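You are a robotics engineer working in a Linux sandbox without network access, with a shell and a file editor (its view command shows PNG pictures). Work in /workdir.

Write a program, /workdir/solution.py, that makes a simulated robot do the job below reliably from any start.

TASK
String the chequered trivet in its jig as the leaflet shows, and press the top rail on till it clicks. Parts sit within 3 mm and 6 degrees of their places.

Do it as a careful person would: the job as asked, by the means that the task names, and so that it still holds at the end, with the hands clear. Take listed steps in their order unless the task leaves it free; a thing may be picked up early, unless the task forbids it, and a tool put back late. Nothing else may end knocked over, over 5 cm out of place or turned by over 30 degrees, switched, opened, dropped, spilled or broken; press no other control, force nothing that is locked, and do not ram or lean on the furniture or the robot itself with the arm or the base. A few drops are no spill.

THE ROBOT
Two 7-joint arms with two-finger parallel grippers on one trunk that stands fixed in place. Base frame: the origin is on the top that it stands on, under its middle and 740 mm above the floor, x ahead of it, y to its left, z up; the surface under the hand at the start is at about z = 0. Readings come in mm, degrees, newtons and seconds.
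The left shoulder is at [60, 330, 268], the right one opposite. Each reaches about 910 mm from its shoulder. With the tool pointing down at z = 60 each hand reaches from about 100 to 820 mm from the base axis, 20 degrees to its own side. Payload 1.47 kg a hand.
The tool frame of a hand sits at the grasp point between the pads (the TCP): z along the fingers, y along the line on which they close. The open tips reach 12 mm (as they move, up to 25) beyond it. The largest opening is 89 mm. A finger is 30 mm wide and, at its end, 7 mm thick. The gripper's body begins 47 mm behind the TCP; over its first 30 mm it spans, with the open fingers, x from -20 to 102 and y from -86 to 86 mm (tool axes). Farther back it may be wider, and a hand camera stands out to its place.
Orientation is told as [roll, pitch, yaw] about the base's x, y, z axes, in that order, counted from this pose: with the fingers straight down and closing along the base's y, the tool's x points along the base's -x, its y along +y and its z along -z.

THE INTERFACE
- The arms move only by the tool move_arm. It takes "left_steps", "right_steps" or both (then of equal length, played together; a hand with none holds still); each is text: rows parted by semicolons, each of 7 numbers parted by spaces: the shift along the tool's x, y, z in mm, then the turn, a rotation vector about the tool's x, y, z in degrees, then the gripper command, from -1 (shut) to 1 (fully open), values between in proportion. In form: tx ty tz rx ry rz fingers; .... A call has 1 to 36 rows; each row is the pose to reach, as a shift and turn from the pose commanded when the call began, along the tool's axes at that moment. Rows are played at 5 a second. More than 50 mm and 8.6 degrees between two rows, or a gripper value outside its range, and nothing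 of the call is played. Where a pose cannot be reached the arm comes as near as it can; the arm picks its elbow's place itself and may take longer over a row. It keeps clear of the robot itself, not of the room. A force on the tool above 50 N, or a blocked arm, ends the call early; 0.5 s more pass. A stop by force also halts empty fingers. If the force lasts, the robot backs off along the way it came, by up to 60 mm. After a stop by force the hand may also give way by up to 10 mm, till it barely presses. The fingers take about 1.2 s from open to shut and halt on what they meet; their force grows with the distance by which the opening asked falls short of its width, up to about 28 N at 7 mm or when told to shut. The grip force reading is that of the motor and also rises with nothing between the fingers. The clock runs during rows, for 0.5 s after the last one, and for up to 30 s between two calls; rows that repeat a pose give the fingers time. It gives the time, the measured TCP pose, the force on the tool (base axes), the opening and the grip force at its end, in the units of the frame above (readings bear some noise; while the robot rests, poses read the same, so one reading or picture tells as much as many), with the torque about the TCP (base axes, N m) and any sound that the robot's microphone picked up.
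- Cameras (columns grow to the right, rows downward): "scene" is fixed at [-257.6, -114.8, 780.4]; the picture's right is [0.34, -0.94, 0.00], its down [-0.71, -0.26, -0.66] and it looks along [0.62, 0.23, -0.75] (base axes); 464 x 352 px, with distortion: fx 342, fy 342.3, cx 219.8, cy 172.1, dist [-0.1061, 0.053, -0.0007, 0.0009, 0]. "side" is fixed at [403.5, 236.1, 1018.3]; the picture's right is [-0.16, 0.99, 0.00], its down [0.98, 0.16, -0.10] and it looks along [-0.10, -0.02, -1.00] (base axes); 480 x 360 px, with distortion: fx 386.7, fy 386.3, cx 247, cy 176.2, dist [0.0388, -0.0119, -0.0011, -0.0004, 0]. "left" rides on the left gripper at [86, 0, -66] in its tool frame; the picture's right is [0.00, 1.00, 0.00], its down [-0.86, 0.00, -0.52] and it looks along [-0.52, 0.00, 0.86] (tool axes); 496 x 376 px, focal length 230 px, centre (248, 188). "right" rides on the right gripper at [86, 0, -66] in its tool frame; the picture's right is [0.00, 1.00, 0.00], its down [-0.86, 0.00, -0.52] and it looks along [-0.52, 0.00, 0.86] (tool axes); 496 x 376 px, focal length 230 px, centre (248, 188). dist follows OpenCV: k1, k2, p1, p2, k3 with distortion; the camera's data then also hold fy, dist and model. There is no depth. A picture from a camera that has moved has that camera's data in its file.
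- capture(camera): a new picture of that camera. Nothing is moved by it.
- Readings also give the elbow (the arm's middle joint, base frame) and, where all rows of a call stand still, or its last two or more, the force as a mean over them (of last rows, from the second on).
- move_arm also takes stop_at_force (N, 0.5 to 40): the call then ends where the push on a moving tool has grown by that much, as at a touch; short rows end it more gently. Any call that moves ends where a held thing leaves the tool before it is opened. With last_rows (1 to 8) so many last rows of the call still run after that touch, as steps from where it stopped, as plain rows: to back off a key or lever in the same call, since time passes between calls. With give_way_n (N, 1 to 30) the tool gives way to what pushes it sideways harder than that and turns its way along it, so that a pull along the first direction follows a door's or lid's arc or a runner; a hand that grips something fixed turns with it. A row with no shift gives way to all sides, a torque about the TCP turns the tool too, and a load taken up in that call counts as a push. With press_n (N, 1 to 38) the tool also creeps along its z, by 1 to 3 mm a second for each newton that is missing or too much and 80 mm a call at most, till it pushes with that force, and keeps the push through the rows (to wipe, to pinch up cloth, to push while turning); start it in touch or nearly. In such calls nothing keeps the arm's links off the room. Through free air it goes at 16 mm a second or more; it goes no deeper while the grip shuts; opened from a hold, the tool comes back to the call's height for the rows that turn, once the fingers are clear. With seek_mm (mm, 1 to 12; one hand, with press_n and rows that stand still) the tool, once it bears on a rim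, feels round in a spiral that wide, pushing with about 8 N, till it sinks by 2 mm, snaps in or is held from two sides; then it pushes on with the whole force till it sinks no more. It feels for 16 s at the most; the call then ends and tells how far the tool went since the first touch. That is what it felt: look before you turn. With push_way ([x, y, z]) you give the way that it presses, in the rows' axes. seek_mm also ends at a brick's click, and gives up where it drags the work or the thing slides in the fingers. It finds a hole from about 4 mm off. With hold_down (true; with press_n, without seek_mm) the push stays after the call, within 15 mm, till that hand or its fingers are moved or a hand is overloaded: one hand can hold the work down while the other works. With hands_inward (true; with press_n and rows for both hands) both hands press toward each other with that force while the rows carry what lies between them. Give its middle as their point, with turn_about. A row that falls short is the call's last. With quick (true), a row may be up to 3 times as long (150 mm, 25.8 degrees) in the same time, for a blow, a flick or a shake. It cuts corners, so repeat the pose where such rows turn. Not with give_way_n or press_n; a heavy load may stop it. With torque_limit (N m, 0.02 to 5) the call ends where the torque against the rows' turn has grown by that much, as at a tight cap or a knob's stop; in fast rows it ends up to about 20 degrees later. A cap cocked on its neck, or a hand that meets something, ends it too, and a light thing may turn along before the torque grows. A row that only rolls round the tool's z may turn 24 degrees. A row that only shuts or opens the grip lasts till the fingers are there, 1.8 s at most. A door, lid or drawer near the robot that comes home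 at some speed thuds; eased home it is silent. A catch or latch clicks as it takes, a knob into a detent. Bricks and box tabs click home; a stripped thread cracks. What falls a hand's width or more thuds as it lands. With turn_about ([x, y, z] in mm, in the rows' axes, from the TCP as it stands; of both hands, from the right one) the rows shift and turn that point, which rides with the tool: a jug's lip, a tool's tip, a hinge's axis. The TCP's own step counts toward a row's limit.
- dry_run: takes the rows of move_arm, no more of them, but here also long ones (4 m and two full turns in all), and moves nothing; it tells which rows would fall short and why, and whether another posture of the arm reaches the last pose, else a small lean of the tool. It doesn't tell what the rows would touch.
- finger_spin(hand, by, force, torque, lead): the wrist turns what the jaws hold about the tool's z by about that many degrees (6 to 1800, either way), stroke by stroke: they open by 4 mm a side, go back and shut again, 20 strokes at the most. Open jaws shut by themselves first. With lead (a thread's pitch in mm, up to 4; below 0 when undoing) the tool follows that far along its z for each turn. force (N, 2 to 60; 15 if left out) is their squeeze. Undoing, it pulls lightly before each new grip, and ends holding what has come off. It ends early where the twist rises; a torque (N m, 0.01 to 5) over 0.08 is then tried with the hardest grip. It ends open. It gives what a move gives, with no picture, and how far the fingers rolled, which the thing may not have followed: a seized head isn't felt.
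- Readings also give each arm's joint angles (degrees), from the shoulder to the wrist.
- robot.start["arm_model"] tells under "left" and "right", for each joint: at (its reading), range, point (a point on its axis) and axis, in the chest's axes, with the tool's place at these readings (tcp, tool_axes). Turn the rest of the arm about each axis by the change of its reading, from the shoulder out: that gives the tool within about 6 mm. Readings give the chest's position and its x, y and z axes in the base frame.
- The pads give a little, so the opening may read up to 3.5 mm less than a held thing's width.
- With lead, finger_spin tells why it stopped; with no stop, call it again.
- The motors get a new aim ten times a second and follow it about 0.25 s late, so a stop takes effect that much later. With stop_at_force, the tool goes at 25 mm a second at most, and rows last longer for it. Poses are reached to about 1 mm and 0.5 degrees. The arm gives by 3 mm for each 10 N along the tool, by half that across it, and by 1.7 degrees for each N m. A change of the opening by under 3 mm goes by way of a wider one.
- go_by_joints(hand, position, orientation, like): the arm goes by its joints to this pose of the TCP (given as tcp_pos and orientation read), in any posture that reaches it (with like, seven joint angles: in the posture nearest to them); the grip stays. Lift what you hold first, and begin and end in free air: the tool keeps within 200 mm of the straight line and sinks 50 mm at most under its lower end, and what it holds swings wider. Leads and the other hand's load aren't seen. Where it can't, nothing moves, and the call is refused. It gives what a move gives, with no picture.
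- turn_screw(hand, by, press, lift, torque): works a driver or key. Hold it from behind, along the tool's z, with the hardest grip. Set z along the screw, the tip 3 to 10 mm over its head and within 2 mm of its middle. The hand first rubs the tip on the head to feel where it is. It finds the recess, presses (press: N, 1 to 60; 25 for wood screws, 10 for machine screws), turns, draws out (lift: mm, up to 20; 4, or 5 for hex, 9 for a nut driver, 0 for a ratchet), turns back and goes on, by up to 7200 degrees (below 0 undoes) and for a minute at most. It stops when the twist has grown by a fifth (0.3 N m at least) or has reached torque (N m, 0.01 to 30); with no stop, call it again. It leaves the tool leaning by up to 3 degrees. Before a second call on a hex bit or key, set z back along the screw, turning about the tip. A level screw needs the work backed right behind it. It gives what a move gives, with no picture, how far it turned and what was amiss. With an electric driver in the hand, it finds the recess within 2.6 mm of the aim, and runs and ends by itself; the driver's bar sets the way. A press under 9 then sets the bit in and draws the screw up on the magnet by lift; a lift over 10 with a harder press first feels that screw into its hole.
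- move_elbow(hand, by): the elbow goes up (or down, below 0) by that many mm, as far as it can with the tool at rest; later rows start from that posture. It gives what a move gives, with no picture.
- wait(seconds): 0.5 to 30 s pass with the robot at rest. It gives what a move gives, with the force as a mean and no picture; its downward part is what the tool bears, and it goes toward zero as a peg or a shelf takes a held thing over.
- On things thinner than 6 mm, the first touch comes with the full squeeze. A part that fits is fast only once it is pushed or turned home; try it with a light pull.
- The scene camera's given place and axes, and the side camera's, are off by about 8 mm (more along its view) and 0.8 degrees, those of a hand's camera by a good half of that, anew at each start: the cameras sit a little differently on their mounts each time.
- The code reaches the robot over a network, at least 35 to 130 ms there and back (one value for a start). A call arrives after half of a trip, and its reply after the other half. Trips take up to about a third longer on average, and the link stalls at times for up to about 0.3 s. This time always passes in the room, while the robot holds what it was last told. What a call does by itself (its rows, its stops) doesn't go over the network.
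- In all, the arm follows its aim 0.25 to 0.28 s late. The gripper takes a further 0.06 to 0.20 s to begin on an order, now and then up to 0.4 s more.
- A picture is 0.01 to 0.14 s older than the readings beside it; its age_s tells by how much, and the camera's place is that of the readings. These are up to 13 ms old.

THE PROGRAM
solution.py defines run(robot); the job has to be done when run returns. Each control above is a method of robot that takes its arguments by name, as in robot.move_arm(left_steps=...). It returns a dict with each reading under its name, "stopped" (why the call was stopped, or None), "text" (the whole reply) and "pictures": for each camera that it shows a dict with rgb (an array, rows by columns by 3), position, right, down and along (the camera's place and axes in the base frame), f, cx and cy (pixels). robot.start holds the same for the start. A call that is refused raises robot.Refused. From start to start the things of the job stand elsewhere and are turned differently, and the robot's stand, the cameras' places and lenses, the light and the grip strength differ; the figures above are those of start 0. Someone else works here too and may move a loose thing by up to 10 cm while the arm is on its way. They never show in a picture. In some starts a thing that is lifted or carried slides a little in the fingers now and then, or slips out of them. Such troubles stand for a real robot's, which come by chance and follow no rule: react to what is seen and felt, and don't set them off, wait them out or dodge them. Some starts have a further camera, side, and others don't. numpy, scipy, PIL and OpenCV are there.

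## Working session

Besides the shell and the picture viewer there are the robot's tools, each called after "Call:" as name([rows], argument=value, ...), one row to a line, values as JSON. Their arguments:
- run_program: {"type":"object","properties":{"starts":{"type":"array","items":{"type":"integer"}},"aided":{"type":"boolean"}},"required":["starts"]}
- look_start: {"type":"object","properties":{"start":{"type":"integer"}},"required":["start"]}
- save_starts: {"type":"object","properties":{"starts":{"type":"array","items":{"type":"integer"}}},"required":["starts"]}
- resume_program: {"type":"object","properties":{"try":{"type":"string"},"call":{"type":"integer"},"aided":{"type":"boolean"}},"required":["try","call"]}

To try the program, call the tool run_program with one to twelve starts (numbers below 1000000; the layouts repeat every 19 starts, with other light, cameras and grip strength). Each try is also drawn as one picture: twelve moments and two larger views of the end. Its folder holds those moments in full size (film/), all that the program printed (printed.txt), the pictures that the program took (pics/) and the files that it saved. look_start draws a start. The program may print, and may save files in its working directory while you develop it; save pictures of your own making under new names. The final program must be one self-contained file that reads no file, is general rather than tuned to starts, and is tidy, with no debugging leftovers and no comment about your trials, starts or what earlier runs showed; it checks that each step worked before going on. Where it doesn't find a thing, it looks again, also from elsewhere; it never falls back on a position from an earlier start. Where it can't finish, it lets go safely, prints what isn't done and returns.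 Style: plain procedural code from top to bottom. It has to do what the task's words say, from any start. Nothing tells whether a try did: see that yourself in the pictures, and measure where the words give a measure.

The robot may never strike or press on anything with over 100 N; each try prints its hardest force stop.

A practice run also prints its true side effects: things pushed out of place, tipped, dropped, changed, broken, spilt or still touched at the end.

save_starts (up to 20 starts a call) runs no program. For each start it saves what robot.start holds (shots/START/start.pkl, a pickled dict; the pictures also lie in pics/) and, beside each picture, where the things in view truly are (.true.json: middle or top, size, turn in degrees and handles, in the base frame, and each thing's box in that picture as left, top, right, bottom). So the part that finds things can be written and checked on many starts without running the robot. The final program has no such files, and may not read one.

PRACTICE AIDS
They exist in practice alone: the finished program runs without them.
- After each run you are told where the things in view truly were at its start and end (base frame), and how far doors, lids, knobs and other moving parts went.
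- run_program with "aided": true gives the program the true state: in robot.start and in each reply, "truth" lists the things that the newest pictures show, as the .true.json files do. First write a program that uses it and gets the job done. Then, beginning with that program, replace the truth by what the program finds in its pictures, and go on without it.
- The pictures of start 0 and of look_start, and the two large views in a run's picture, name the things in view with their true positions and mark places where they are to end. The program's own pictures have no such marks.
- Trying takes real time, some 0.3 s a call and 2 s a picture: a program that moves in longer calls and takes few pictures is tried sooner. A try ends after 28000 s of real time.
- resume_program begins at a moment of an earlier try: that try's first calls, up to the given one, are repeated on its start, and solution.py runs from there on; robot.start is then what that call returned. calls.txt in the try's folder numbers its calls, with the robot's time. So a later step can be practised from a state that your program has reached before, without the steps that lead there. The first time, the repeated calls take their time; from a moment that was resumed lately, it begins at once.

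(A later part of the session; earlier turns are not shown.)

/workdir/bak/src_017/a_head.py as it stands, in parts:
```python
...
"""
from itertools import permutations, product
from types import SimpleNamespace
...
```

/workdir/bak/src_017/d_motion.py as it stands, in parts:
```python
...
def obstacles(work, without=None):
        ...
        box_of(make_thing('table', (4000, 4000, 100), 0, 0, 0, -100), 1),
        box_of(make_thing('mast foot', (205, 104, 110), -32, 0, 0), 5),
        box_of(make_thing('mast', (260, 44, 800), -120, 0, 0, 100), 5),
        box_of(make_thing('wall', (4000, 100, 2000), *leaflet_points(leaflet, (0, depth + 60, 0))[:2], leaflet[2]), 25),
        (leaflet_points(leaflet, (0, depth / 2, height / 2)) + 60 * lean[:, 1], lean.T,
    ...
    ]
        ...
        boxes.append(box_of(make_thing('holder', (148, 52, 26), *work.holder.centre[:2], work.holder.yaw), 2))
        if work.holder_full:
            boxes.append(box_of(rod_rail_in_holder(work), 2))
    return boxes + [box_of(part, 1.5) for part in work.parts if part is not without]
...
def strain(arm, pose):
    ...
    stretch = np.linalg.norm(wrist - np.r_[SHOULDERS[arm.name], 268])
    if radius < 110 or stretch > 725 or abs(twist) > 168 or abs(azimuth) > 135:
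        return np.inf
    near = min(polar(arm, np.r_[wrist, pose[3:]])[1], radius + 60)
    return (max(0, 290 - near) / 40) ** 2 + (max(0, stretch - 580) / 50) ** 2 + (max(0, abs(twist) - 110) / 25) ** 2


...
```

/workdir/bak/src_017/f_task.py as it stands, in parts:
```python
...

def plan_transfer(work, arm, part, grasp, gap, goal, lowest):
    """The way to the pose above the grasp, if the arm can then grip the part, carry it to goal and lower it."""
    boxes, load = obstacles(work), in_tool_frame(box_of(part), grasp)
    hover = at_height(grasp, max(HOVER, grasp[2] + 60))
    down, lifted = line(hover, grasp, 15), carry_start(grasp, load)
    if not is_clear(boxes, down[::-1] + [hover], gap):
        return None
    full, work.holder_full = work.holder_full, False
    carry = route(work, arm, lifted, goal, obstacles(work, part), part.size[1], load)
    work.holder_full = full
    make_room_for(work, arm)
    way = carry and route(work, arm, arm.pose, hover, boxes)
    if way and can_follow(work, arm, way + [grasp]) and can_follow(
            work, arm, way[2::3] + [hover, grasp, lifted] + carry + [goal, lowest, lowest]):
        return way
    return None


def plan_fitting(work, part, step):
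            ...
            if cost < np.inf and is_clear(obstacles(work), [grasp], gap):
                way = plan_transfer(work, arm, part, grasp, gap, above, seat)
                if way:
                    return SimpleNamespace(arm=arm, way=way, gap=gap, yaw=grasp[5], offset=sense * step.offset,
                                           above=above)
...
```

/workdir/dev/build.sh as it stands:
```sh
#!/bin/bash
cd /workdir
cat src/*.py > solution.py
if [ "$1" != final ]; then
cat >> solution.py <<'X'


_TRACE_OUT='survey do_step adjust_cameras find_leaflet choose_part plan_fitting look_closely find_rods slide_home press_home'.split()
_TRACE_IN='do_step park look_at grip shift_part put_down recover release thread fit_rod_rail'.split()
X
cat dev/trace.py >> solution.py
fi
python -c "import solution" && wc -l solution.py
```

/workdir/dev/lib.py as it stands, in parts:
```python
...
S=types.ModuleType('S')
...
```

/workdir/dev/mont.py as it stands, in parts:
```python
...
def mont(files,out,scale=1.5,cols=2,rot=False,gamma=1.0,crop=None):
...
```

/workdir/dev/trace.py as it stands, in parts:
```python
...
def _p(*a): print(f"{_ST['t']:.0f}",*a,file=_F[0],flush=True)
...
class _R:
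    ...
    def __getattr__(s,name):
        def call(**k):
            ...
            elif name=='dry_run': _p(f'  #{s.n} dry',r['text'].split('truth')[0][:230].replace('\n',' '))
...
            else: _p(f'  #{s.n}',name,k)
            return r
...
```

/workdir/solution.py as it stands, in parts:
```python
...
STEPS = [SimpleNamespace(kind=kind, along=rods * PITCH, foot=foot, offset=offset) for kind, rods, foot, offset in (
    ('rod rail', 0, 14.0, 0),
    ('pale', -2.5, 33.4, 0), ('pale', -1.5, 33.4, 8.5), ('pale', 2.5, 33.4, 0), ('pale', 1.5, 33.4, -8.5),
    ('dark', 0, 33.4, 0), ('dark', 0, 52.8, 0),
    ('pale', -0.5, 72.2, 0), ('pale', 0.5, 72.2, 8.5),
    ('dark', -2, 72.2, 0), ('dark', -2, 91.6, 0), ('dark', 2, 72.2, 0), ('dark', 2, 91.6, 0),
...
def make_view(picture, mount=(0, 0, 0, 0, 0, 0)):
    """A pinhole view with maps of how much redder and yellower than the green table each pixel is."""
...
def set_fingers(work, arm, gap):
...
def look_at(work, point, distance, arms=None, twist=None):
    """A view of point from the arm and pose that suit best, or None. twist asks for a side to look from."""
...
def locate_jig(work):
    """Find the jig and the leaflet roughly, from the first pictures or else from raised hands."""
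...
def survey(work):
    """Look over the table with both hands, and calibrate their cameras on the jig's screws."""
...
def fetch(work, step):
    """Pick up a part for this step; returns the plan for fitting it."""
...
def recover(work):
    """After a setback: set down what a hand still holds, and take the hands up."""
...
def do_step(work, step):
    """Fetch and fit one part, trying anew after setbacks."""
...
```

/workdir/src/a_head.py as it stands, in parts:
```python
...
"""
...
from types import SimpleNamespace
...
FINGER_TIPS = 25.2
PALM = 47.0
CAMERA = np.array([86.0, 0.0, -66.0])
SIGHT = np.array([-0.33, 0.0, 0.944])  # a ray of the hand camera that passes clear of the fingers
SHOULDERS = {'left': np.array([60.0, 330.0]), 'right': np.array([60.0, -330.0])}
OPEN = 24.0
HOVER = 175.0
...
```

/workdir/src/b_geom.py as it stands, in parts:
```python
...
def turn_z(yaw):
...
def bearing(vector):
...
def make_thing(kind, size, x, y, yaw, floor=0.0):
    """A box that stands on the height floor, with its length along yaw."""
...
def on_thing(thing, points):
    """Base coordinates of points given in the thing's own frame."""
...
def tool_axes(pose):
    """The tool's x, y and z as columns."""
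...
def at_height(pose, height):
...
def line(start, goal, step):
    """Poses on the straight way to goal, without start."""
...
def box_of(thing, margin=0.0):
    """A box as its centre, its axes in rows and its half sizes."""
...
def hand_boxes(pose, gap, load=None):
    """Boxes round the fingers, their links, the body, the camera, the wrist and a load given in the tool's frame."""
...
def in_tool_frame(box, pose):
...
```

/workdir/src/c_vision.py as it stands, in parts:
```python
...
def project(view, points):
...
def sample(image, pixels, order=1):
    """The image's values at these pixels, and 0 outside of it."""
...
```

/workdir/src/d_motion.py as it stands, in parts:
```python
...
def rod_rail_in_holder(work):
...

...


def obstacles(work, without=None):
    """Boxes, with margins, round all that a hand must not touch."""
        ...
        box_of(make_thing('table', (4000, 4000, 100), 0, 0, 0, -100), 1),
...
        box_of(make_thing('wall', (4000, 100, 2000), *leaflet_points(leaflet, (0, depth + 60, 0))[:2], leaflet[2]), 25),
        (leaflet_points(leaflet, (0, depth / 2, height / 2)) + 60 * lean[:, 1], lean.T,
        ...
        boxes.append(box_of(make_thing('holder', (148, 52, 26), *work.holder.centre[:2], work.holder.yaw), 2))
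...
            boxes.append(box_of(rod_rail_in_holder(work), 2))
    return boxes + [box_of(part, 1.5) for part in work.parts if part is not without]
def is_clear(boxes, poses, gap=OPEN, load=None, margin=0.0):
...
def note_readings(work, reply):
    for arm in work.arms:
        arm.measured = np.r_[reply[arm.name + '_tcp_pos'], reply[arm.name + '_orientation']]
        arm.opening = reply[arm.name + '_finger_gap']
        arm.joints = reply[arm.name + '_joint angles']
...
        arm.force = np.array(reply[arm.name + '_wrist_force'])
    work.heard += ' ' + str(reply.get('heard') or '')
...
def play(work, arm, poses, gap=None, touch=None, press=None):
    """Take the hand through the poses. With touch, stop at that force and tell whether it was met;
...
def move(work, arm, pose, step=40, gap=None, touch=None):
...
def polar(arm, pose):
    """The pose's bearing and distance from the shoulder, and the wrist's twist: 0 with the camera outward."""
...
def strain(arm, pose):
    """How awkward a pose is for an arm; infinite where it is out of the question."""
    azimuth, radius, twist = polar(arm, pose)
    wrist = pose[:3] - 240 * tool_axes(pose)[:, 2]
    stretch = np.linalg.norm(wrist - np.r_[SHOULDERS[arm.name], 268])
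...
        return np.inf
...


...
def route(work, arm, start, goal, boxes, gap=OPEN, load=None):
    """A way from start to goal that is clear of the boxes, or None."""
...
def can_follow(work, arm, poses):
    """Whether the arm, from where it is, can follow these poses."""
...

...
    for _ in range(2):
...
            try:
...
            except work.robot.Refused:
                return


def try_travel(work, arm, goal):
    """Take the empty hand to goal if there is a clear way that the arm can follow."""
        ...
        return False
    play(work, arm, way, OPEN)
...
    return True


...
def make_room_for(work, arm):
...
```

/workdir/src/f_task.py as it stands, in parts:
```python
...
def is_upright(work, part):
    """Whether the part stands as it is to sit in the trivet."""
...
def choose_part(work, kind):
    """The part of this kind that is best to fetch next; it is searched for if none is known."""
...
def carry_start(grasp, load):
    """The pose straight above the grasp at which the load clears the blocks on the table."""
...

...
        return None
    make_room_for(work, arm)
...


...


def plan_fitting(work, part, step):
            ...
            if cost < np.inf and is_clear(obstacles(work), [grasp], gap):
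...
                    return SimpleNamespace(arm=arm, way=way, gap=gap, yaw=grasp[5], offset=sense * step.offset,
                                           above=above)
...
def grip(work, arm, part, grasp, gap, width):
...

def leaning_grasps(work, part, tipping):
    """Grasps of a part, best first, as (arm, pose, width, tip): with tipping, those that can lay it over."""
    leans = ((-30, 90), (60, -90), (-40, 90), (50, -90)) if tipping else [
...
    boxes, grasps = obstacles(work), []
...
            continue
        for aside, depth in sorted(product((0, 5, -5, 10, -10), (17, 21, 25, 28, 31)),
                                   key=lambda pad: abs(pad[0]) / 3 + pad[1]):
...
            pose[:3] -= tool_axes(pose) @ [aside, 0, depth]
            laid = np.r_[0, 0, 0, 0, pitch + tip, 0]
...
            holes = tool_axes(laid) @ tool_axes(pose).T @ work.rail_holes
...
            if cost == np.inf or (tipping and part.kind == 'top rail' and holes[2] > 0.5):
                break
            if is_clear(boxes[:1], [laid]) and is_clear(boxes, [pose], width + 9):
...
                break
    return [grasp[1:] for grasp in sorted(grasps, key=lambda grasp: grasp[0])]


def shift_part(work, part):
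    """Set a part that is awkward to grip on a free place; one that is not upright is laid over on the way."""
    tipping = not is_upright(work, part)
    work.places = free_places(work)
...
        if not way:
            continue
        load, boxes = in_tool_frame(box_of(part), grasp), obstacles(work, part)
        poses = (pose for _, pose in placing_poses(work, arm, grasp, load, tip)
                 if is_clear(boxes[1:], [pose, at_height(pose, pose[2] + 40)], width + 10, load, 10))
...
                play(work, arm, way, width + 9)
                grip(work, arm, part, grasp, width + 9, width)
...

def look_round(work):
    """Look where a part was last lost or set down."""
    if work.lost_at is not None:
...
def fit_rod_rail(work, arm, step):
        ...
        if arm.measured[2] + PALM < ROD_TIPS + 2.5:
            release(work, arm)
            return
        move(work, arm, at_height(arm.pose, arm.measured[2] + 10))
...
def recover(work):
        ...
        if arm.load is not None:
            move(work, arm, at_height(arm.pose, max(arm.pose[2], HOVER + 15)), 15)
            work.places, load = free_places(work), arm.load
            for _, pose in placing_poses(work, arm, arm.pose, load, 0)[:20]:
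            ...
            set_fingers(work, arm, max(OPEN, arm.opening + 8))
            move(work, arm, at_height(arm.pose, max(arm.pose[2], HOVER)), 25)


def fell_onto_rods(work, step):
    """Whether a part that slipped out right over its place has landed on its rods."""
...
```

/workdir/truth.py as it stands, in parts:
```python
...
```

```bash
cd /workdir && mkdir -p bak && cp -r src bak/src_017 && python - <<'X'
import re
def sub(f,a,b):
    s=open(f).read(); assert s.count(a)==1,(f,a,s.count(a)); open(f,'w').write(s.replace(a,b))
D='src/d_motion.py'; F='src/f_task.py'
sub(D,'''def obstacles(work, without=None):''','''def pillar(place, radius, height):
    return [box_of(make_thing('pillar', (2 * radius, 0.83 * radius, height), *place, yaw)) for yaw in (0, 45, 90, 135)]


def obstacles(work, without=None):''')
sub(D,'''        box_of(make_thing('mast foot', (205, 104, 110), -32, 0, 0), 5),
        box_of(make_thing('mast', (260, 44, 800), -120, 0, 0, 100), 5),
''','''        *pillar(SHOULDERS['left'], 62, 340), *pillar(SHOULDERS['right'], 62, 340), *pillar((0, 0), 52, 85),
        box_of(make_thing('mast plate', (184, 52, 25), -20, 0, 0, 84), 2),
        box_of(make_thing('mast', (260, 36, 800), -112, 0, 0, 100), 2),
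''')
sub(D,'''        arm.joints = reply[arm.name + '_joint angles']
''','''        arm.joints = reply[arm.name + '_joint angles']
        arm.elbow = np.array(reply[arm.name + '_elbow'])
''')
sub(D,'''    if radius < 110 or stretch > 725 or abs(twist) > 168 or abs(azimuth) > 135:
        return np.inf
    near = min(polar(arm, np.r_[wrist, pose[3:]])[1], radius + 60)
    return (max(0, 290 - near) / 40) ** 2 + (max(0, stretch - 580) / 50) ** 2 + (max(0, abs(twist) - 110) / 25) ** 2
''','''    if radius < 90 or stretch > 725 or abs(twist) > 168 or abs(azimuth) > 135:
        return np.inf
    own, other = [np.linalg.norm(wrist[:2] - SHOULDERS[arm.name] * [1, side]) for side in (1, -1)]
    excess = [(290 - own) / 40, (230 - radius) / 50, (240 - other) / 30, (stretch - 580) / 50, (abs(twist) - 110) / 25]
    return np.sum(np.maximum(excess, 0) ** 2)
''')
sub(D,'''def try_travel(work, arm, goal):''','''def raise_elbow(work, arm):
    """Bring an elbow that has drifted sideways back up, where it is clear of the room and of the other arm."""
    for _ in range(2):
        wrist = arm.pose[:3] - 150 * tool_axes(arm.pose)[:, 2]
        sideways = turn_z(bearing(wrist[:2] - SHOULDERS[arm.name]))[:2, 1] @ (arm.elbow[:2] - SHOULDERS[arm.name])
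        if abs(sideways) > 90:
            try:
                note_readings(work, work.robot.move_elbow(hand=arm.name, by=300))
            except work.robot.Refused:
                return


def try_travel(work, arm, goal):''')
sub(D,'''    play(work, arm, way, OPEN)
    return True
''','''    play(work, arm, way, OPEN)
    raise_elbow(work, arm)
    return True
''')
sub(F,'''def plan_transfer(work, arm, part, grasp, gap, goal, lowest):
    """The way to the pose above the grasp, if the arm can then grip the part, carry it to goal and lower it."""
    boxes, load = obstacles(work), in_tool_frame(box_of(part), grasp)
    hover = at_height(grasp, max(HOVER, grasp[2] + 60))
    down, lifted = line(hover, grasp, 15), carry_start(grasp, load)
    if not is_clear(boxes, down[::-1] + [hover], gap):
        return None
    full, work.holder_full = work.holder_full, False
    carry = route(work, arm, lifted, goal, obstacles(work, part), part.size[1], load)
    work.holder_full = full
    make_room_for(work, arm)
    way = carry and route(work, arm, arm.pose, hover, boxes)
    if way and can_follow(work, arm, way + [grasp]) and can_follow(
            work, arm, way[2::3] + [hover, grasp, lifted] + carry + [goal, lowest, lowest]):
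        return way
    return None
''','''def plan_approach(work, arm, grasp, gap, height):
    """A way to this height over the grasp, if the hand can go down to the grasp from there; else None."""
    boxes, hover = obstacles(work), at_height(grasp, height)
    if not is_clear(boxes, line(grasp, hover, 15) + [grasp], gap):
        return None
    make_room_for(work, arm)
    way = route(work, arm, arm.pose, hover, boxes, gap)
    return way if way and can_follow(work, arm, way + line(hover, grasp, 50)) else None


def can_transfer(work, arm, part, way, grasp, goal, lowest):
    """Whether the arm, having come this way, can lift the part, carry it to goal and lower it."""
    load = in_tool_frame(box_of(part), grasp)
    lifted = carry_start(grasp, load)
    onward = route(work, arm, lifted, goal, obstacles(work, part), part.size[1], load)
    return onward is not None and can_follow(
        work, arm, way[2::3] + [way[-1], grasp, lifted] + onward + [goal, lowest, lowest])
''')
sub(D,'''        if work.holder_full:
            boxes.append(box_of(rod_rail_in_holder(work), 2))''','''        if work.holder_full and (without is None or without.kind != 'rod rail'):
            boxes.append(box_of(rod_rail_in_holder(work), 2))''')
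sub(F,'''                way = plan_transfer(work, arm, part, grasp, gap, above, seat)
                if way:
''','''                way = plan_approach(work, arm, grasp, gap, HOVER)
                if way and can_transfer(work, arm, part, way, grasp, above, seat):
''')
s=open(F).read()
a=s.index('def leaning_grasps'); b=s.index('def look_round')
s=s[:a]+'''def leaning_grasps(work, part, tipping):
    """Grasps of a part, best first, as (arm, pose, width, tip): with tipping, those that can lay it over."""
    leans = ((-30, 90), (60, -90), (-40, 90), (50, -90)) if tipping else [
        (pitch, 0) for pitch in (0, 15, -15, 28, -28, 40, -40, 55)]
    boxes, grasps = obstacles(work), []
    for arm, quarter, (pitch, tip), along in product(work.arms, range(4), leans, (0, 40, -40)):
        length, width = part.size[quarter % 2], part.size[1 - quarter % 2]
        if width > 50 or abs(along) > length / 2 or (tipping and (quarter % 2 or along)):
            continue
        for aside, depth in sorted(product((0, 5, -5, 10, -10), (17, 21, 25, 28, 31)),
                                   key=lambda pad: abs(pad[0]) / 3 + pad[1]):
            pose = np.r_[on_thing(part, (along, 0, 0)), 0, pitch, part.yaw + 90 * quarter]
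            pose[:3] -= tool_axes(pose) @ [aside, 0, depth]
            laid = np.r_[0, 0, 0, 0, pitch + tip, 0]
            laid[2] = (length if tipping else part.size[2]) / 2 - tool_axes(laid)[2] @ [aside, 0, depth]
            holes = tool_axes(laid) @ tool_axes(pose).T @ work.rail_holes
            cost = strain(arm, pose) + abs(pitch) / 30 + depth / 6 + abs(aside) / 10 + abs(along) / 30 + quarter % 2
            if cost == np.inf or (tipping and part.kind == 'top rail' and holes[2] > 0.5):
                break
            if is_clear(boxes[:1], [laid]) and is_clear(boxes, [pose], width + 9):
                grasps.append((cost + arm.parked, arm, pose, width, tip))
                break
    return [grasp[1:] for grasp in sorted(grasps, key=lambda grasp: grasp[0])]


def shift_part(work, part):
    """Set a part that is awkward to grip on a free place; one that is not upright is laid over on the way."""
    tipping = not is_upright(work, part)
    work.places = free_places(work)
    grasps = leaning_grasps(work, part, tipping)[:40]
    for arm, grasp, width, tip in grasps + (leaning_grasps(work, part, False)[:40] if tipping else []):
        way = plan_approach(work, arm, grasp, width + 9, max(grasp[2] + 60, part.centre[2] + 70))
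        if not way:
            continue
        load, boxes = in_tool_frame(box_of(part), grasp), obstacles(work, part)
        poses = (pose for _, pose in placing_poses(work, arm, grasp, load, tip)
                 if is_clear(boxes[1:], [pose, at_height(pose, pose[2] + 40)], width + 10, load, 10))
        for pose in islice(poses, 0, 13, 6):
            if can_transfer(work, arm, part, way, grasp, carry_start(pose, load), pose):
                play(work, arm, way, width + 9)
                grip(work, arm, part, grasp, width + 9, width)
                put_down(work, arm, pose)
                if part.kind == 'top rail':
                    work.rail_holes = tool_axes(pose) @ tool_axes(grasp).T @ work.rail_holes
                work.lost_at = hand_boxes(pose, 0, load)[-1][0]
                return


'''+s[b:]
open(F,'w').write(s)
sub('src/a_head.py','from itertools import permutations, product','from itertools import islice, permutations, product')
sub(F,'''    release(work, arm)
    if not home and not press_home''','''    release(work, arm)
    if not home and not press_home''')
sub(F,'''        look_round(work)
        part = choose_part(work, step.kind)''','''        for arm in work.arms:
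            raise_elbow(work, arm)
        look_round(work)
        part = choose_part(work, step.kind)''')
sub('dev/trace.py',"""            else: _p(f'  #{s.n}',name,k)""","""            elif name=='move_elbow': _p(f'  #{s.n} elbow',k['hand'][0],r[k['hand']+'_elbow'],'J',[round(j) for j in r[k['hand']+'_joint angles']],r['stopped'] or '')
            else: _p(f'  #{s.n}',name,k)""")
X
dev/build.sh
```

```text
1293 solution.py
```

```bash
cd /workdir && python - <<'X'
def sub(f,a,b):
    s=open(f).read(); assert s.count(a)==1,(f,a,s.count(a)); open(f,'w').write(s.replace(a,b))
D='src/d_motion.py'; F='src/f_task.py'
sub(D,"wrist = arm.pose[:3] - 150 * tool_axes(arm.pose)[:, 2]","wrist = arm.pose[:3] - WRIST * tool_axes(arm.pose)[:, 2]")
sub(D,"wrist = pose[:3] - 240 * tool_axes(pose)[:, 2]","wrist = pose[:3] - WRIST * tool_axes(pose)[:, 2]")
sub('src/a_head.py',"PALM = 47.0\n","PALM = 47.0\nWRIST = 245.0\n")
sub(D,'''def raise_elbow(work, arm):''','''def rise(work, arm, height):
    """Take the hand straight up to this height, or as near to it as the arm can."""
    for goal in np.linspace(max(height, arm.pose[2]), arm.pose[2], 5)[:-1]:
        way = line(arm.pose, at_height(arm.pose, goal), 20)
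        if can_follow(work, arm, way):
            play(work, arm, way)
            return


def raise_elbow(work, arm):''')
sub(F,"""            move(work, arm, at_height(arm.pose, max(arm.pose[2], HOVER + 15)), 15)
""","""            rise(work, arm, HOVER + 15)
""")
sub(F,"""            move(work, arm, at_height(arm.pose, max(arm.pose[2], HOVER)), 25)


def fell""","""            rise(work, arm, HOVER)


def fell""")
X
dev/build.sh; ls runs/017_start4/pics | wc -l; ls runs/017_start4/pics | tail -70 | grep png | tr '\n' ' '; grep -n "capture\|SLIP\|left the tool\|do_step" runs/017_start4/out.txt | tail -32 | cut -c1-120; ls runs/017_start4/pics/ | tail -3; cat runs/017_start4/pics/$(ls runs/017_start4/pics | grep json | tail -2 | head -1) | head -c 600
```

```text
1303 solution.py
132
249_left.png 265_right.png 268_right.png 285_right.png 288_right.png 305_left.png 309_left.png 328_right.png 332_right.png 352_right.png 356_right.png 360_right.png 375_right.png 378_right.png 395_right.png 400_right.png 403_right.png 415_right.png 418_right.png 423_right.png 430_left.png 437_right.png 446_right.png 451_right.png 454_right.png 458_right.png 466_left.png 478_right.png 494_left.png 498_left.png 504_right.png 508_right.png 516_left.png 523_right.png 534_right.png 481:454   #315 capture {'camera': 'right'}
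487:458   #319 capture {'camera': 'right'}
501:476 << do_step <dark -39.0 91.6> = None
504:476 >> do_step <dark 39.0 72.2>
511:481   #333 capture {'camera': 'right'}
516:484   #336 capture {'camera': 'right'}
521:496   #341 mv r 10 [279.4, -20.9, 165.3] [0.1, 0.1, -90.0] F [0.0, -0.6, 0.6] gap 0.0 J [47, -13, 7, 141, 2, 51, -37
536:511   #352 capture {'camera': 'right'}
542:514   #356 capture {'camera': 'right'}
547:517   #359 capture {'camera': 'right'}
561:535 << do_step <dark 39.0 72.2> = None
564:535 >> do_step <dark 39.0 91.6>
568:536   #371 capture {'camera': 'right'}
572:540   #374 capture {'camera': 'right'}
577:546   #378 capture {'camera': 'right'}
586:561   #385 capture {'camera': 'left'}
595:572   #392 capture {'camera': 'right'}
604:583   #400 capture {'camera': 'right'}
610:592   #405 capture {'camera': 'right'}
614:595   #408 capture {'camera': 'right'}
619:601   #412 capture {'camera': 'right'}
628:614   #419 capture {'camera': 'left'}
642:625   #431 capture {'camera': 'right'}
659:639   #446 capture {'camera': 'left'}
664:644   #450 capture {'camera': 'left'}
672:652   #456 capture {'camera': 'right'}
677:659   #460 capture {'camera': 'right'}
686:673   #467 capture {'camera': 'left'}
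695:684   #474 capture {'camera': 'right'}
707:698   #485 capture {'camera': 'right'}
709:698 !! do_step GiveUp('no dark part that can be picked up was found')
710:698 !! do_step GiveUp('no dark part that can be picked up was found')
523_right.png
534_right.json
534_right.png
{"position": [-141.1, -557.5, 235.7], "right": [-0.7485, 0.6632, -0.0002], "down": [0.3701, 0.418, 0.8296], "along": [0.5502, 0.6209, -0.5583], "f": 230.5, "cx": 248.0, "cy": 188.0, "age_s": 0.087}
```

```bash
cd /workdir && cat > dev/exp_drop.py <<'X'

# ---- experiment: drop blocks round the jig and keep the views
def _exp(robot):
    work = SimpleNamespace(robot=robot, arms=[], jig=None, leaflet=None, holder=None, holder_full=True, parts=[],
                           done=0, heard='', lost_at=None, rail_holes=np.zeros(3))
    for name in SHOULDERS:
        model = robot.start['arm_model'][name]
        work.arms.append(SimpleNamespace(name=name, gap=88.8, load=None, width=0, parked=False, mount=np.zeros(6),
                                         wrist_sense=np.sign(model['axis'][6][2])))
    note_readings(work, robot.start)
    for arm in work.arms: arm.pose = arm.measured
    locate_jig(work); survey(work)
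    for step in STEPS[:3]:
        do_step(work, step); work.done += 1
    rng=np.random.default_rng(int(abs(work.jig.centre[1])*100))
    out=[]
    global take_view
    def tv(work,arm):
        r=work.robot.capture(camera=arm.name); p=r['pictures'][arm.name]
        tv.last=(p,arm.mount.copy(),r.get('truth'))
        return make_view(p,arm.mount)
    take_view=tv
    for k,step in enumerate([STEPS[i] for i in (3,5,4,6,7,9,8,10)]):
        try:
            plan=fetch(work,step); arm=plan.arm
            place=on_thing(work.jig,(rng.uniform(-70,70),rng.choice([-1,1])*rng.uniform(4,28),0))
            goal=plan.above.copy(); goal[:2]=place[:2]
            carry(work,arm,goal); arm.load=None
            set_fingers(work,arm,OPEN); work.robot.wait(seconds=1.5)
            for tw in (0,140,-140):
                if look_at(work,work.jig.centre,260,[arm],tw):
                    out.append((k,*tv.last,work.jig,work.holder,work.leaflet,work.done))
            _p('dropped',k,*[f"{t['name'].replace('large ','')[:4]}{[int(v) for v in t['centre']]}y{t['yaw']:.0f}t{t['tilt']}" for t in _ST['truth'] if np.hypot(*(np.array(t['centre'])-work.jig.centre)[:2])<150])
            _pk.dump(out,open('views.pkl','wb'))
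        except (Setback,GiveUp) as e:
            _p('EXC',e); recover(work)
_run=_exp
X
dev/build.sh; cat dev/exp_drop.py >> solution.py; python -c "import solution"
```

```text
1303 solution.py
```

Call:
run_program(starts=[1,10,11], aided=true)

```text
start 1: the program ran to its end; ended at 486 s after 339 calls; force stops 0; side effects: none; picture: runs/020_start1/film.png
truly, at the start (base frame, mm): rod rail middle [416.0, 228.0, 72.0], turned -79.0 degrees; large pale block middle [157.0, 79.0, 19.0], turned 72.0 degrees; large dark block middle [258.0, -64.0, 10.0], turned -67.0 degrees; large pale block middle [253.0, -11.0, 19.0], turned -161.0 degrees; large dark block middle [156.0, -284.0, 10.0], turned 36.0 degrees; large pale block middle [347.0, 148.0, 19.0], turned -67.0 degrees; large dark block middle [390.0, -152.0, 10.0], turned 168.0 degrees; large pale block middle [195.0, 113.0, 19.0], turned -8.0 degrees; large dark block middle [429.0, -15.0, 10.0], turned -15.0 degrees; large pale block middle [180.0, 12.0, 19.0], turned -72.0 degrees; large dark block middle [135.0, -80.0, 10.0], turned 5.0 degrees; large pale block middle [262.0, 86.0, 19.0], turned -172.0 degrees; large dark block middle [411.0, -209.0, 10.0], turned -60.0 degrees; top rail middle [427.0, -378.0, 10.0], turned 71.0 degrees; trivet leaflet middle [592.0, -34.0, 133.0], turned -90.0 degrees; rail holder middle [416.0, 228.0, 13.0], turned -79.0 degrees
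truly, at the end (base frame, mm): rod rail middle [330.0, -10.0, 68.0], turned -90.0 degrees; large pale block middle [256.0, 68.0, 6.0], turned -59.0 degrees; large dark block middle [250.0, -75.0, 10.0], turned -54.0 degrees; large pale block middle [330.0, -59.0, 52.0], turned -90.0 degrees; large dark block middle [156.0, -284.0, 10.0], turned 36.0 degrees; large pale block middle [370.0, 145.0, 6.0], turned -78.0 degrees; large dark block middle [274.0, -64.0, 6.0], turned 98.0 degrees; large pale block middle [313.0, -3.0, 33.0], turned 91.0 degrees; large dark block middle [474.0, -1.0, 6.0], turned -136.0 degrees; large pale block middle [487.0, -36.0, 10.0], turned -2.0 degrees; large dark block middle [110.0, -39.0, 6.0], turned 88.0 degrees; large pale block middle [331.0, -40.0, 52.0], turned 90.0 degrees; large dark block middle [411.0, -209.0, 10.0], turned -60.0 degrees; top rail middle [427.0, -378.0, 10.0], turned 71.0 degrees; rail holder middle [416.0, 228.0, 13.0], turned -79.0 degrees; trivet leaflet middle [592.0, -34.0, 133.0], turned -90.0 degrees

start 10: the program ran to its end; ended at 495 s after 353 calls; force stops 0; side effects: none; picture: runs/020_start10/film.png
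truly, at the start (base frame, mm): rod rail middle [435.0, 220.0, 72.0], turned -81.0 degrees; large pale block middle [433.0, 44.0, 19.0], turned -167.0 degrees; large dark block middle [478.0, -46.0, 10.0], turned 72.0 degrees; large pale block middle [257.0, 259.0, 19.0], turned -102.0 degrees; large dark block middle [159.0, -22.0, 10.0], turned 179.0 degrees; large pale block middle [433.0, 472.0, 19.0], turned 127.0 degrees; large dark block middle [170.0, -181.0, 10.0], turned 152.0 degrees; large pale block middle [411.0, 108.0, 19.0], turned -61.0 degrees; large dark block middle [197.0, 23.0, 10.0], turned 80.0 degrees; large pale block middle [192.0, 84.0, 19.0], turned -71.0 degrees; large dark block middle [259.0, -65.0, 10.0], turned -128.0 degrees; large pale block middle [236.0, 1.0, 19.0], turned -72.0 degrees; large dark block middle [337.0, -201.0, 10.0], turned -173.0 degrees; top rail middle [255.0, -318.0, 10.0], turned 144.0 degrees; rail holder middle [435.0, 220.0, 13.0], turned -81.0 degrees; trivet leaflet middle [606.0, 11.0, 133.0], turned -89.0 degrees
truly, at the end (base frame, mm): rod rail middle [330.0, 40.0, 68.0], turned 90.0 degrees; large pale block middle [329.0, 11.0, 52.0], turned 93.0 degrees; large dark block middle [390.0, -91.0, 6.0], turned 33.0 degrees; large pale block middle [400.0, -16.0, 6.0], turned -130.0 degrees; large dark block middle [159.0, -22.0, 10.0], turned 179.0 degrees; large pale block middle [433.0, 472.0, 19.0], turned 127.0 degrees; large dark block middle [170.0, -181.0, 10.0], turned 152.0 degrees; large pale block middle [385.0, 16.0, 11.0], turned 147.0 degrees; large dark block middle [342.0, 38.0, 42.0], turned 94.0 degrees; large pale block middle [495.0, 182.0, 10.0], turned -82.0 degrees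; large dark block middle [350.0, 31.0, 24.0], turned -89.0 degrees; large pale block middle [330.0, -9.0, 52.0], turned -96.0 degrees; large dark block middle [304.0, 1.0, 24.0], turned 91.0 degrees; top rail middle [255.0, -318.0, 10.0], turned 144.0 degrees; rail holder middle [435.0, 220.0, 13.0], turned -81.0 degrees; trivet leaflet middle [606.0, 11.0, 133.0], turned -89.0 degrees

start 11: the program ran to its end; ended at 484 s after 331 calls; force stops 0; side effects: none; picture: runs/020_start11/film.png
truly, at the start (base frame, mm): rod rail middle [434.0, 197.0, 72.0], turned -88.0 degrees; large pale block middle [316.0, 248.0, 19.0], turned 136.0 degrees; large dark block middle [338.0, -382.0, 10.0], turned -36.0 degrees; large pale block middle [221.0, 63.0, 19.0], turned 87.0 degrees; large dark block middle [223.0, -243.0, 10.0], turned -46.0 degrees; large pale block middle [170.0, 220.0, 19.0], turned 15.0 degrees; large dark block middle [265.0, -139.0, 10.0], turned -167.0 degrees; large pale block middle [210.0, -24.0, 19.0], turned -61.0 degrees; large dark block middle [373.0, -197.0, 10.0], turned -71.0 degrees; large pale block middle [371.0, 199.0, 19.0], turned 21.0 degrees; large dark block middle [476.0, -104.0, 10.0], turned 111.0 degrees; large pale block middle [268.0, 146.0, 19.0], turned -120.0 degrees; large dark block middle [315.0, -313.0, 10.0], turned 175.0 degrees; top rail middle [439.0, 47.0, 10.0], turned 57.0 degrees; rail holder middle [434.0, 197.0, 13.0], turned -88.0 degrees; trivet leaflet middle [619.0, -10.0, 133.0], turned -90.0 degrees
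truly, at the end (base frame, mm): rod rail middle [330.0, -10.0, 68.0], turned 90.0 degrees; large pale block middle [192.0, -27.0, 6.0], turned -68.0 degrees; large dark block middle [338.0, -382.0, 10.0], turned -36.0 degrees; large pale block middle [331.0, -39.0, 52.0], turned 90.0 degrees; large dark block middle [243.0, -69.0, 10.0], turned -108.0 degrees; large pale block middle [170.0, 220.0, 19.0], turned 15.0 degrees; large dark block middle [356.0, 39.0, 24.0], turned -90.0 degrees; large pale block middle [331.0, -58.0, 52.0], turned -90.0 degrees; large dark block middle [219.0, -38.0, 10.0], turned -101.0 degrees; large pale block middle [225.0, 2.0, 6.0], turned -122.0 degrees; large dark block middle [306.0, -1.0, 20.0], turned 115.0 degrees; large pale block middle [350.0, -10.0, 33.0], turned -99.0 degrees; large dark block middle [315.0, -313.0, 10.0], turned 175.0 degrees; top rail middle [439.0, 47.0, 10.0], turned 57.0 degrees; trivet leaflet middle [619.0, -10.0, 133.0], turned -90.0 degrees; rail holder middle [434.0, 197.0, 13.0], turned -88.0 degrees
```

```bash
cd /workdir && for s in 1 10 11; do grep "dropped\|EXC\|!!" runs/020_start$s/out.txt | tail -2 | cut -c1-420; grep -c elbow runs/020_start$s/out.txt; done; python - <<'X'
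import sys; sys.path.insert(0,'dev')
from lib import *
ims=[]
for s in (1,10,11):
    V=pickle.load(open(f'runs/020_start{s}/views.pkl','rb'))
    print(s,len(V))
    for k,p,m,T,jig,holder,leaf,done in V[-3:]:
        v=S.make_view(p,m); c=S.project(v,jig.centre).astype(int)
        sl=np.s_[max(c[1]-70,0):c[1]+70,max(c[0]-105,0):c[0]+105]
        ims.append((255*(p['rgb'][sl][...,::-1]/255.)**0.8).astype(np.uint8))
mont(ims,'/tmp/m.png',3,3)
X
```

```text
450 dropped 6 rod [330, -10, 68]y-90t0 pale[256, 68, 6]y-59t90 dark[258, -64, 10]y-67t0 pale[330, -59, 52]y-90t0 pale[313, -3, 33]y91t0 dark[474, -1, 6]y-136t90 pale[331, -40, 52]y90t0
486 dropped 7 rod [330, -10, 68]y-90t0 pale[256, 68, 6]y-59t90 dark[250, -75, 10]y-54t0 pale[330, -59, 52]y-90t0 dark[274, -64, 6]y98t90 pale[313, -3, 33]y91t0 dark[474, -1, 6]y-136t90 pale[331, -40, 52]y90t0
9
458 dropped 6 rod [330, 40, 68]y90t0 pale[329, 11, 52]y93t0 dark[390, -91, 6]y33t90 pale[400, -16, 6]y-130t90 pale[385, 16, 11]y147t90 dark[342, 38, 42]y94t13 dark[350, 31, 24]y-89t0 pale[330, -9, 52]y-96t0
495 dropped 7 rod [330, 40, 68]y90t0 pale[329, 11, 52]y93t0 dark[390, -91, 6]y33t90 pale[400, -16, 6]y-130t90 pale[385, 16, 11]y147t90 dark[342, 38, 42]y94t13 dark[350, 31, 24]y-89t0 pale[330, -9, 52]y-96t0 dark[304, 1, 24]y91t180
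10
430 EXC the right hand did not get there: 
484 dropped 7 rod [330, -10, 68]y90t0 pale[192, -27, 6]y-68t90 pale[331, -39, 52]y90t0 dark[243, -69, 10]y-108t180 dark[356, 39, 24]y-90t0 pale[331, -58, 52]y-90t0 dark[219, -38, 10]y-101t180 pale[225, 2, 6]y-122t90 dark[306, -1, 20]y115t90 pale[350, -10, 33]y-99t0 top [439, 47, 10]y57t0
22
1 24
10 24
11 21
```

View /tmp/m.png

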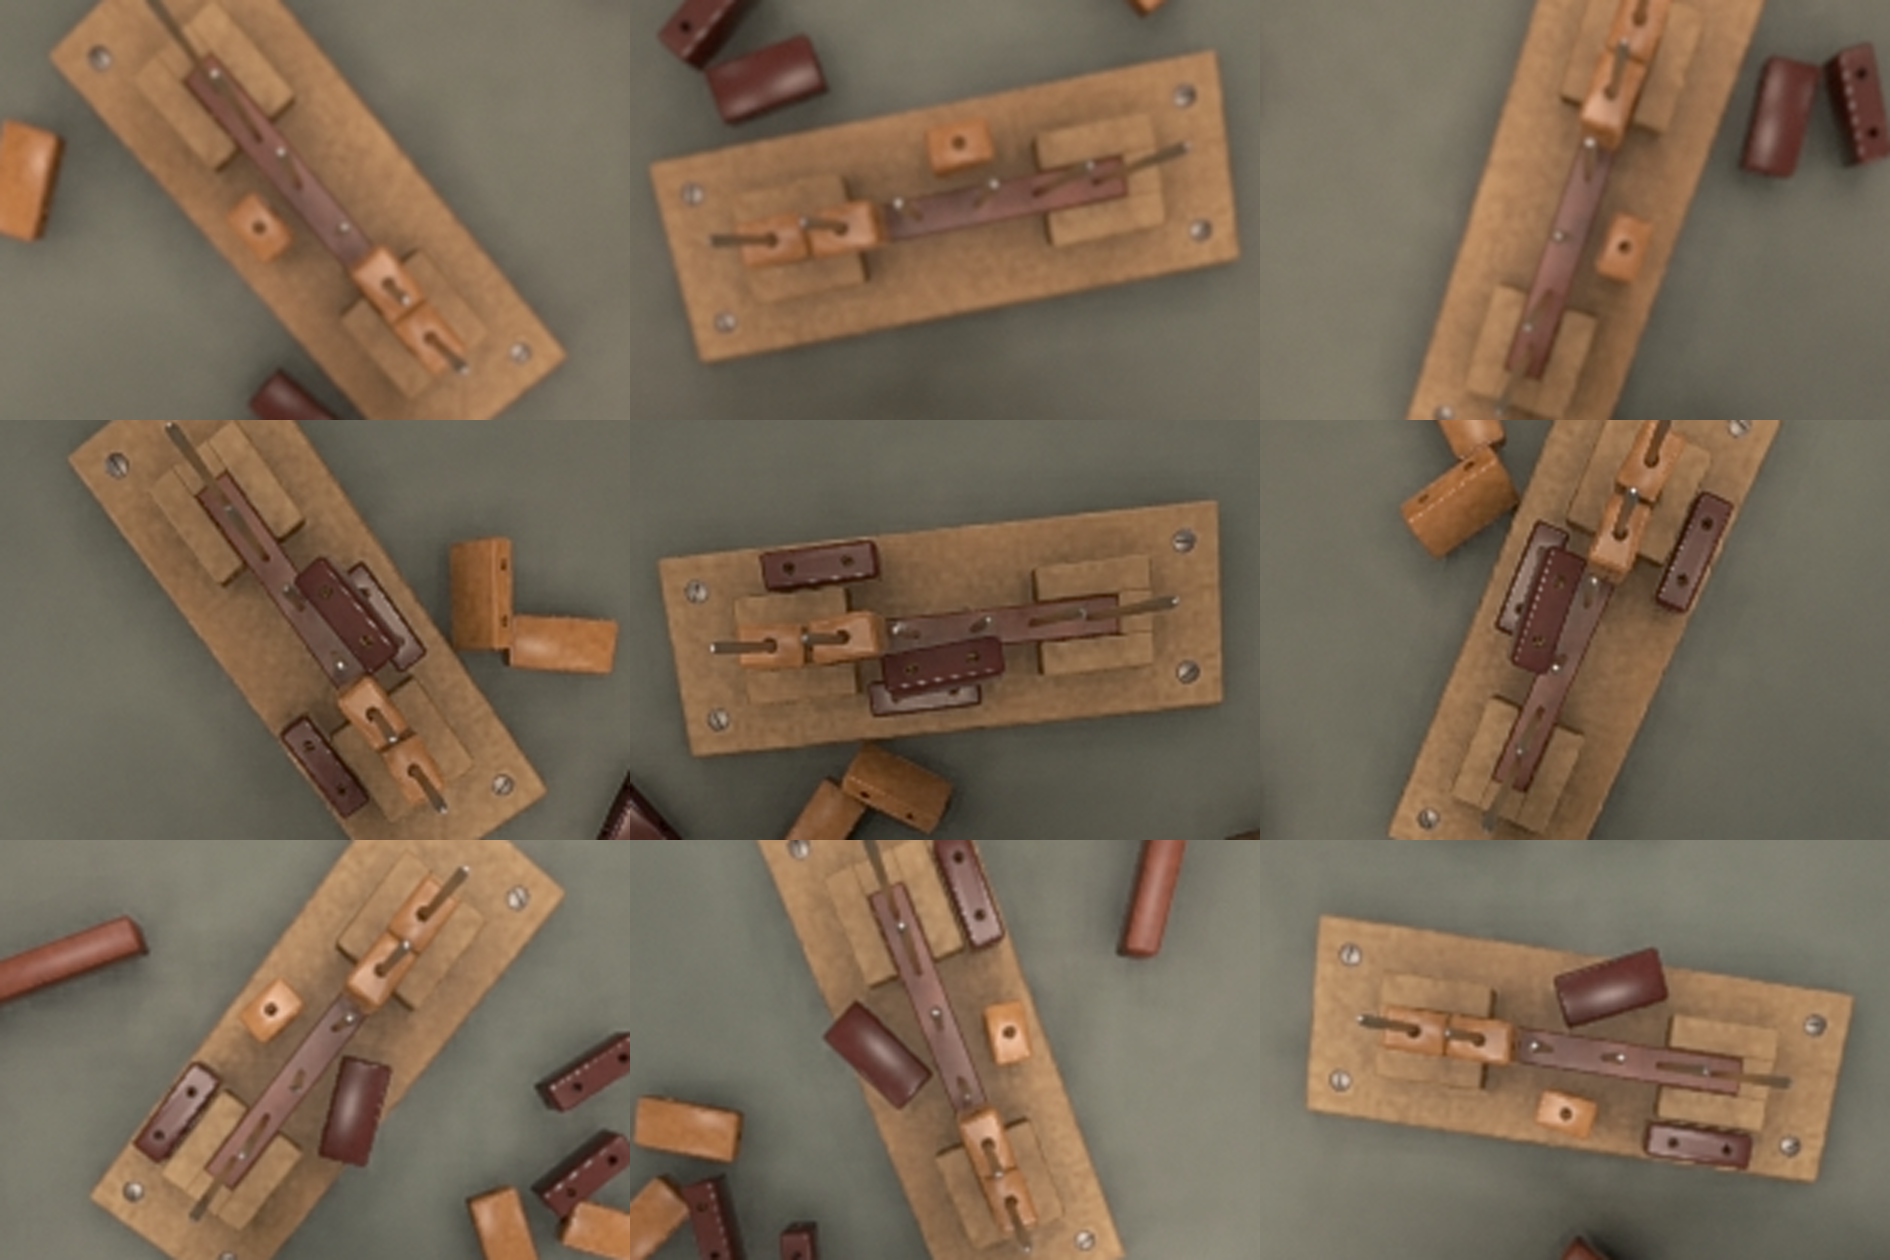

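```bash
cd /workdir && python - <<'X'
import sys; sys.path.insert(0,'dev')
from lib import *
ims=[]
for s,i in ((1,-2),(1,-3),(10,-2),(11,-1)):
    V=pickle.load(open(f'runs/020_start{s}/views.pkl','rb'))
    k,p,m,T,jig,holder,leaf,done=V[i]
    v=S.make_view(p,m)
    u,w=np.meshgrid(np.arange(-130,130,.5),np.arange(-70,70,.5))
    px=S.project(v,S.on_thing(jig,np.stack([u,w,0*u+7],-1)))
    inside=(abs(u)<95)&(abs(w)<32)&(abs(w)>12)
    R,Y,L=[S.sample(a,px) for a in (v.red,v.yellow,v.light)]
    print(s,[np.percentile(a[inside],[5,25,50,75,95]).round(2) for a in (R,Y,L)])
    for a,g in ((R-np.median(R[inside]),0.2),(Y-np.median(Y[inside]),0.3),(np.log(L/np.median(L[inside])+1e-3),1.0)):
        ims.append(cv2.applyColorMap(np.clip(128+128*a/g,0,255).astype(np.uint8),cv2.COLORMAP_TURBO))
mont(ims,'/tmp/m.png',1,3)
X
```

```text
1 [array([0.27, 0.29, 0.3 , 0.31, 0.38]), array([0.2 , 0.24, 0.25, 0.26, 0.3 ]), array([1.04, 1.23, 1.32, 1.41, 1.54])]
1 [array([0.26, 0.29, 0.3 , 0.31, 0.35]), array([0.19, 0.24, 0.25, 0.26, 0.29]), array([0.92, 1.13, 1.27, 1.39, 1.5 ])]
10 [array([0.26, 0.3 , 0.31, 0.32, 0.49]), array([-0.  ,  0.23,  0.26,  0.27,  0.29]), array([0.61, 1.04, 1.21, 1.32, 1.43])]
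11 [array([0.25, 0.28, 0.3 , 0.31, 0.48]), array([-0.04,  0.2 ,  0.23,  0.25,  0.28]), array([0.66, 1.04, 1.29, 1.4 , 1.54])]
```

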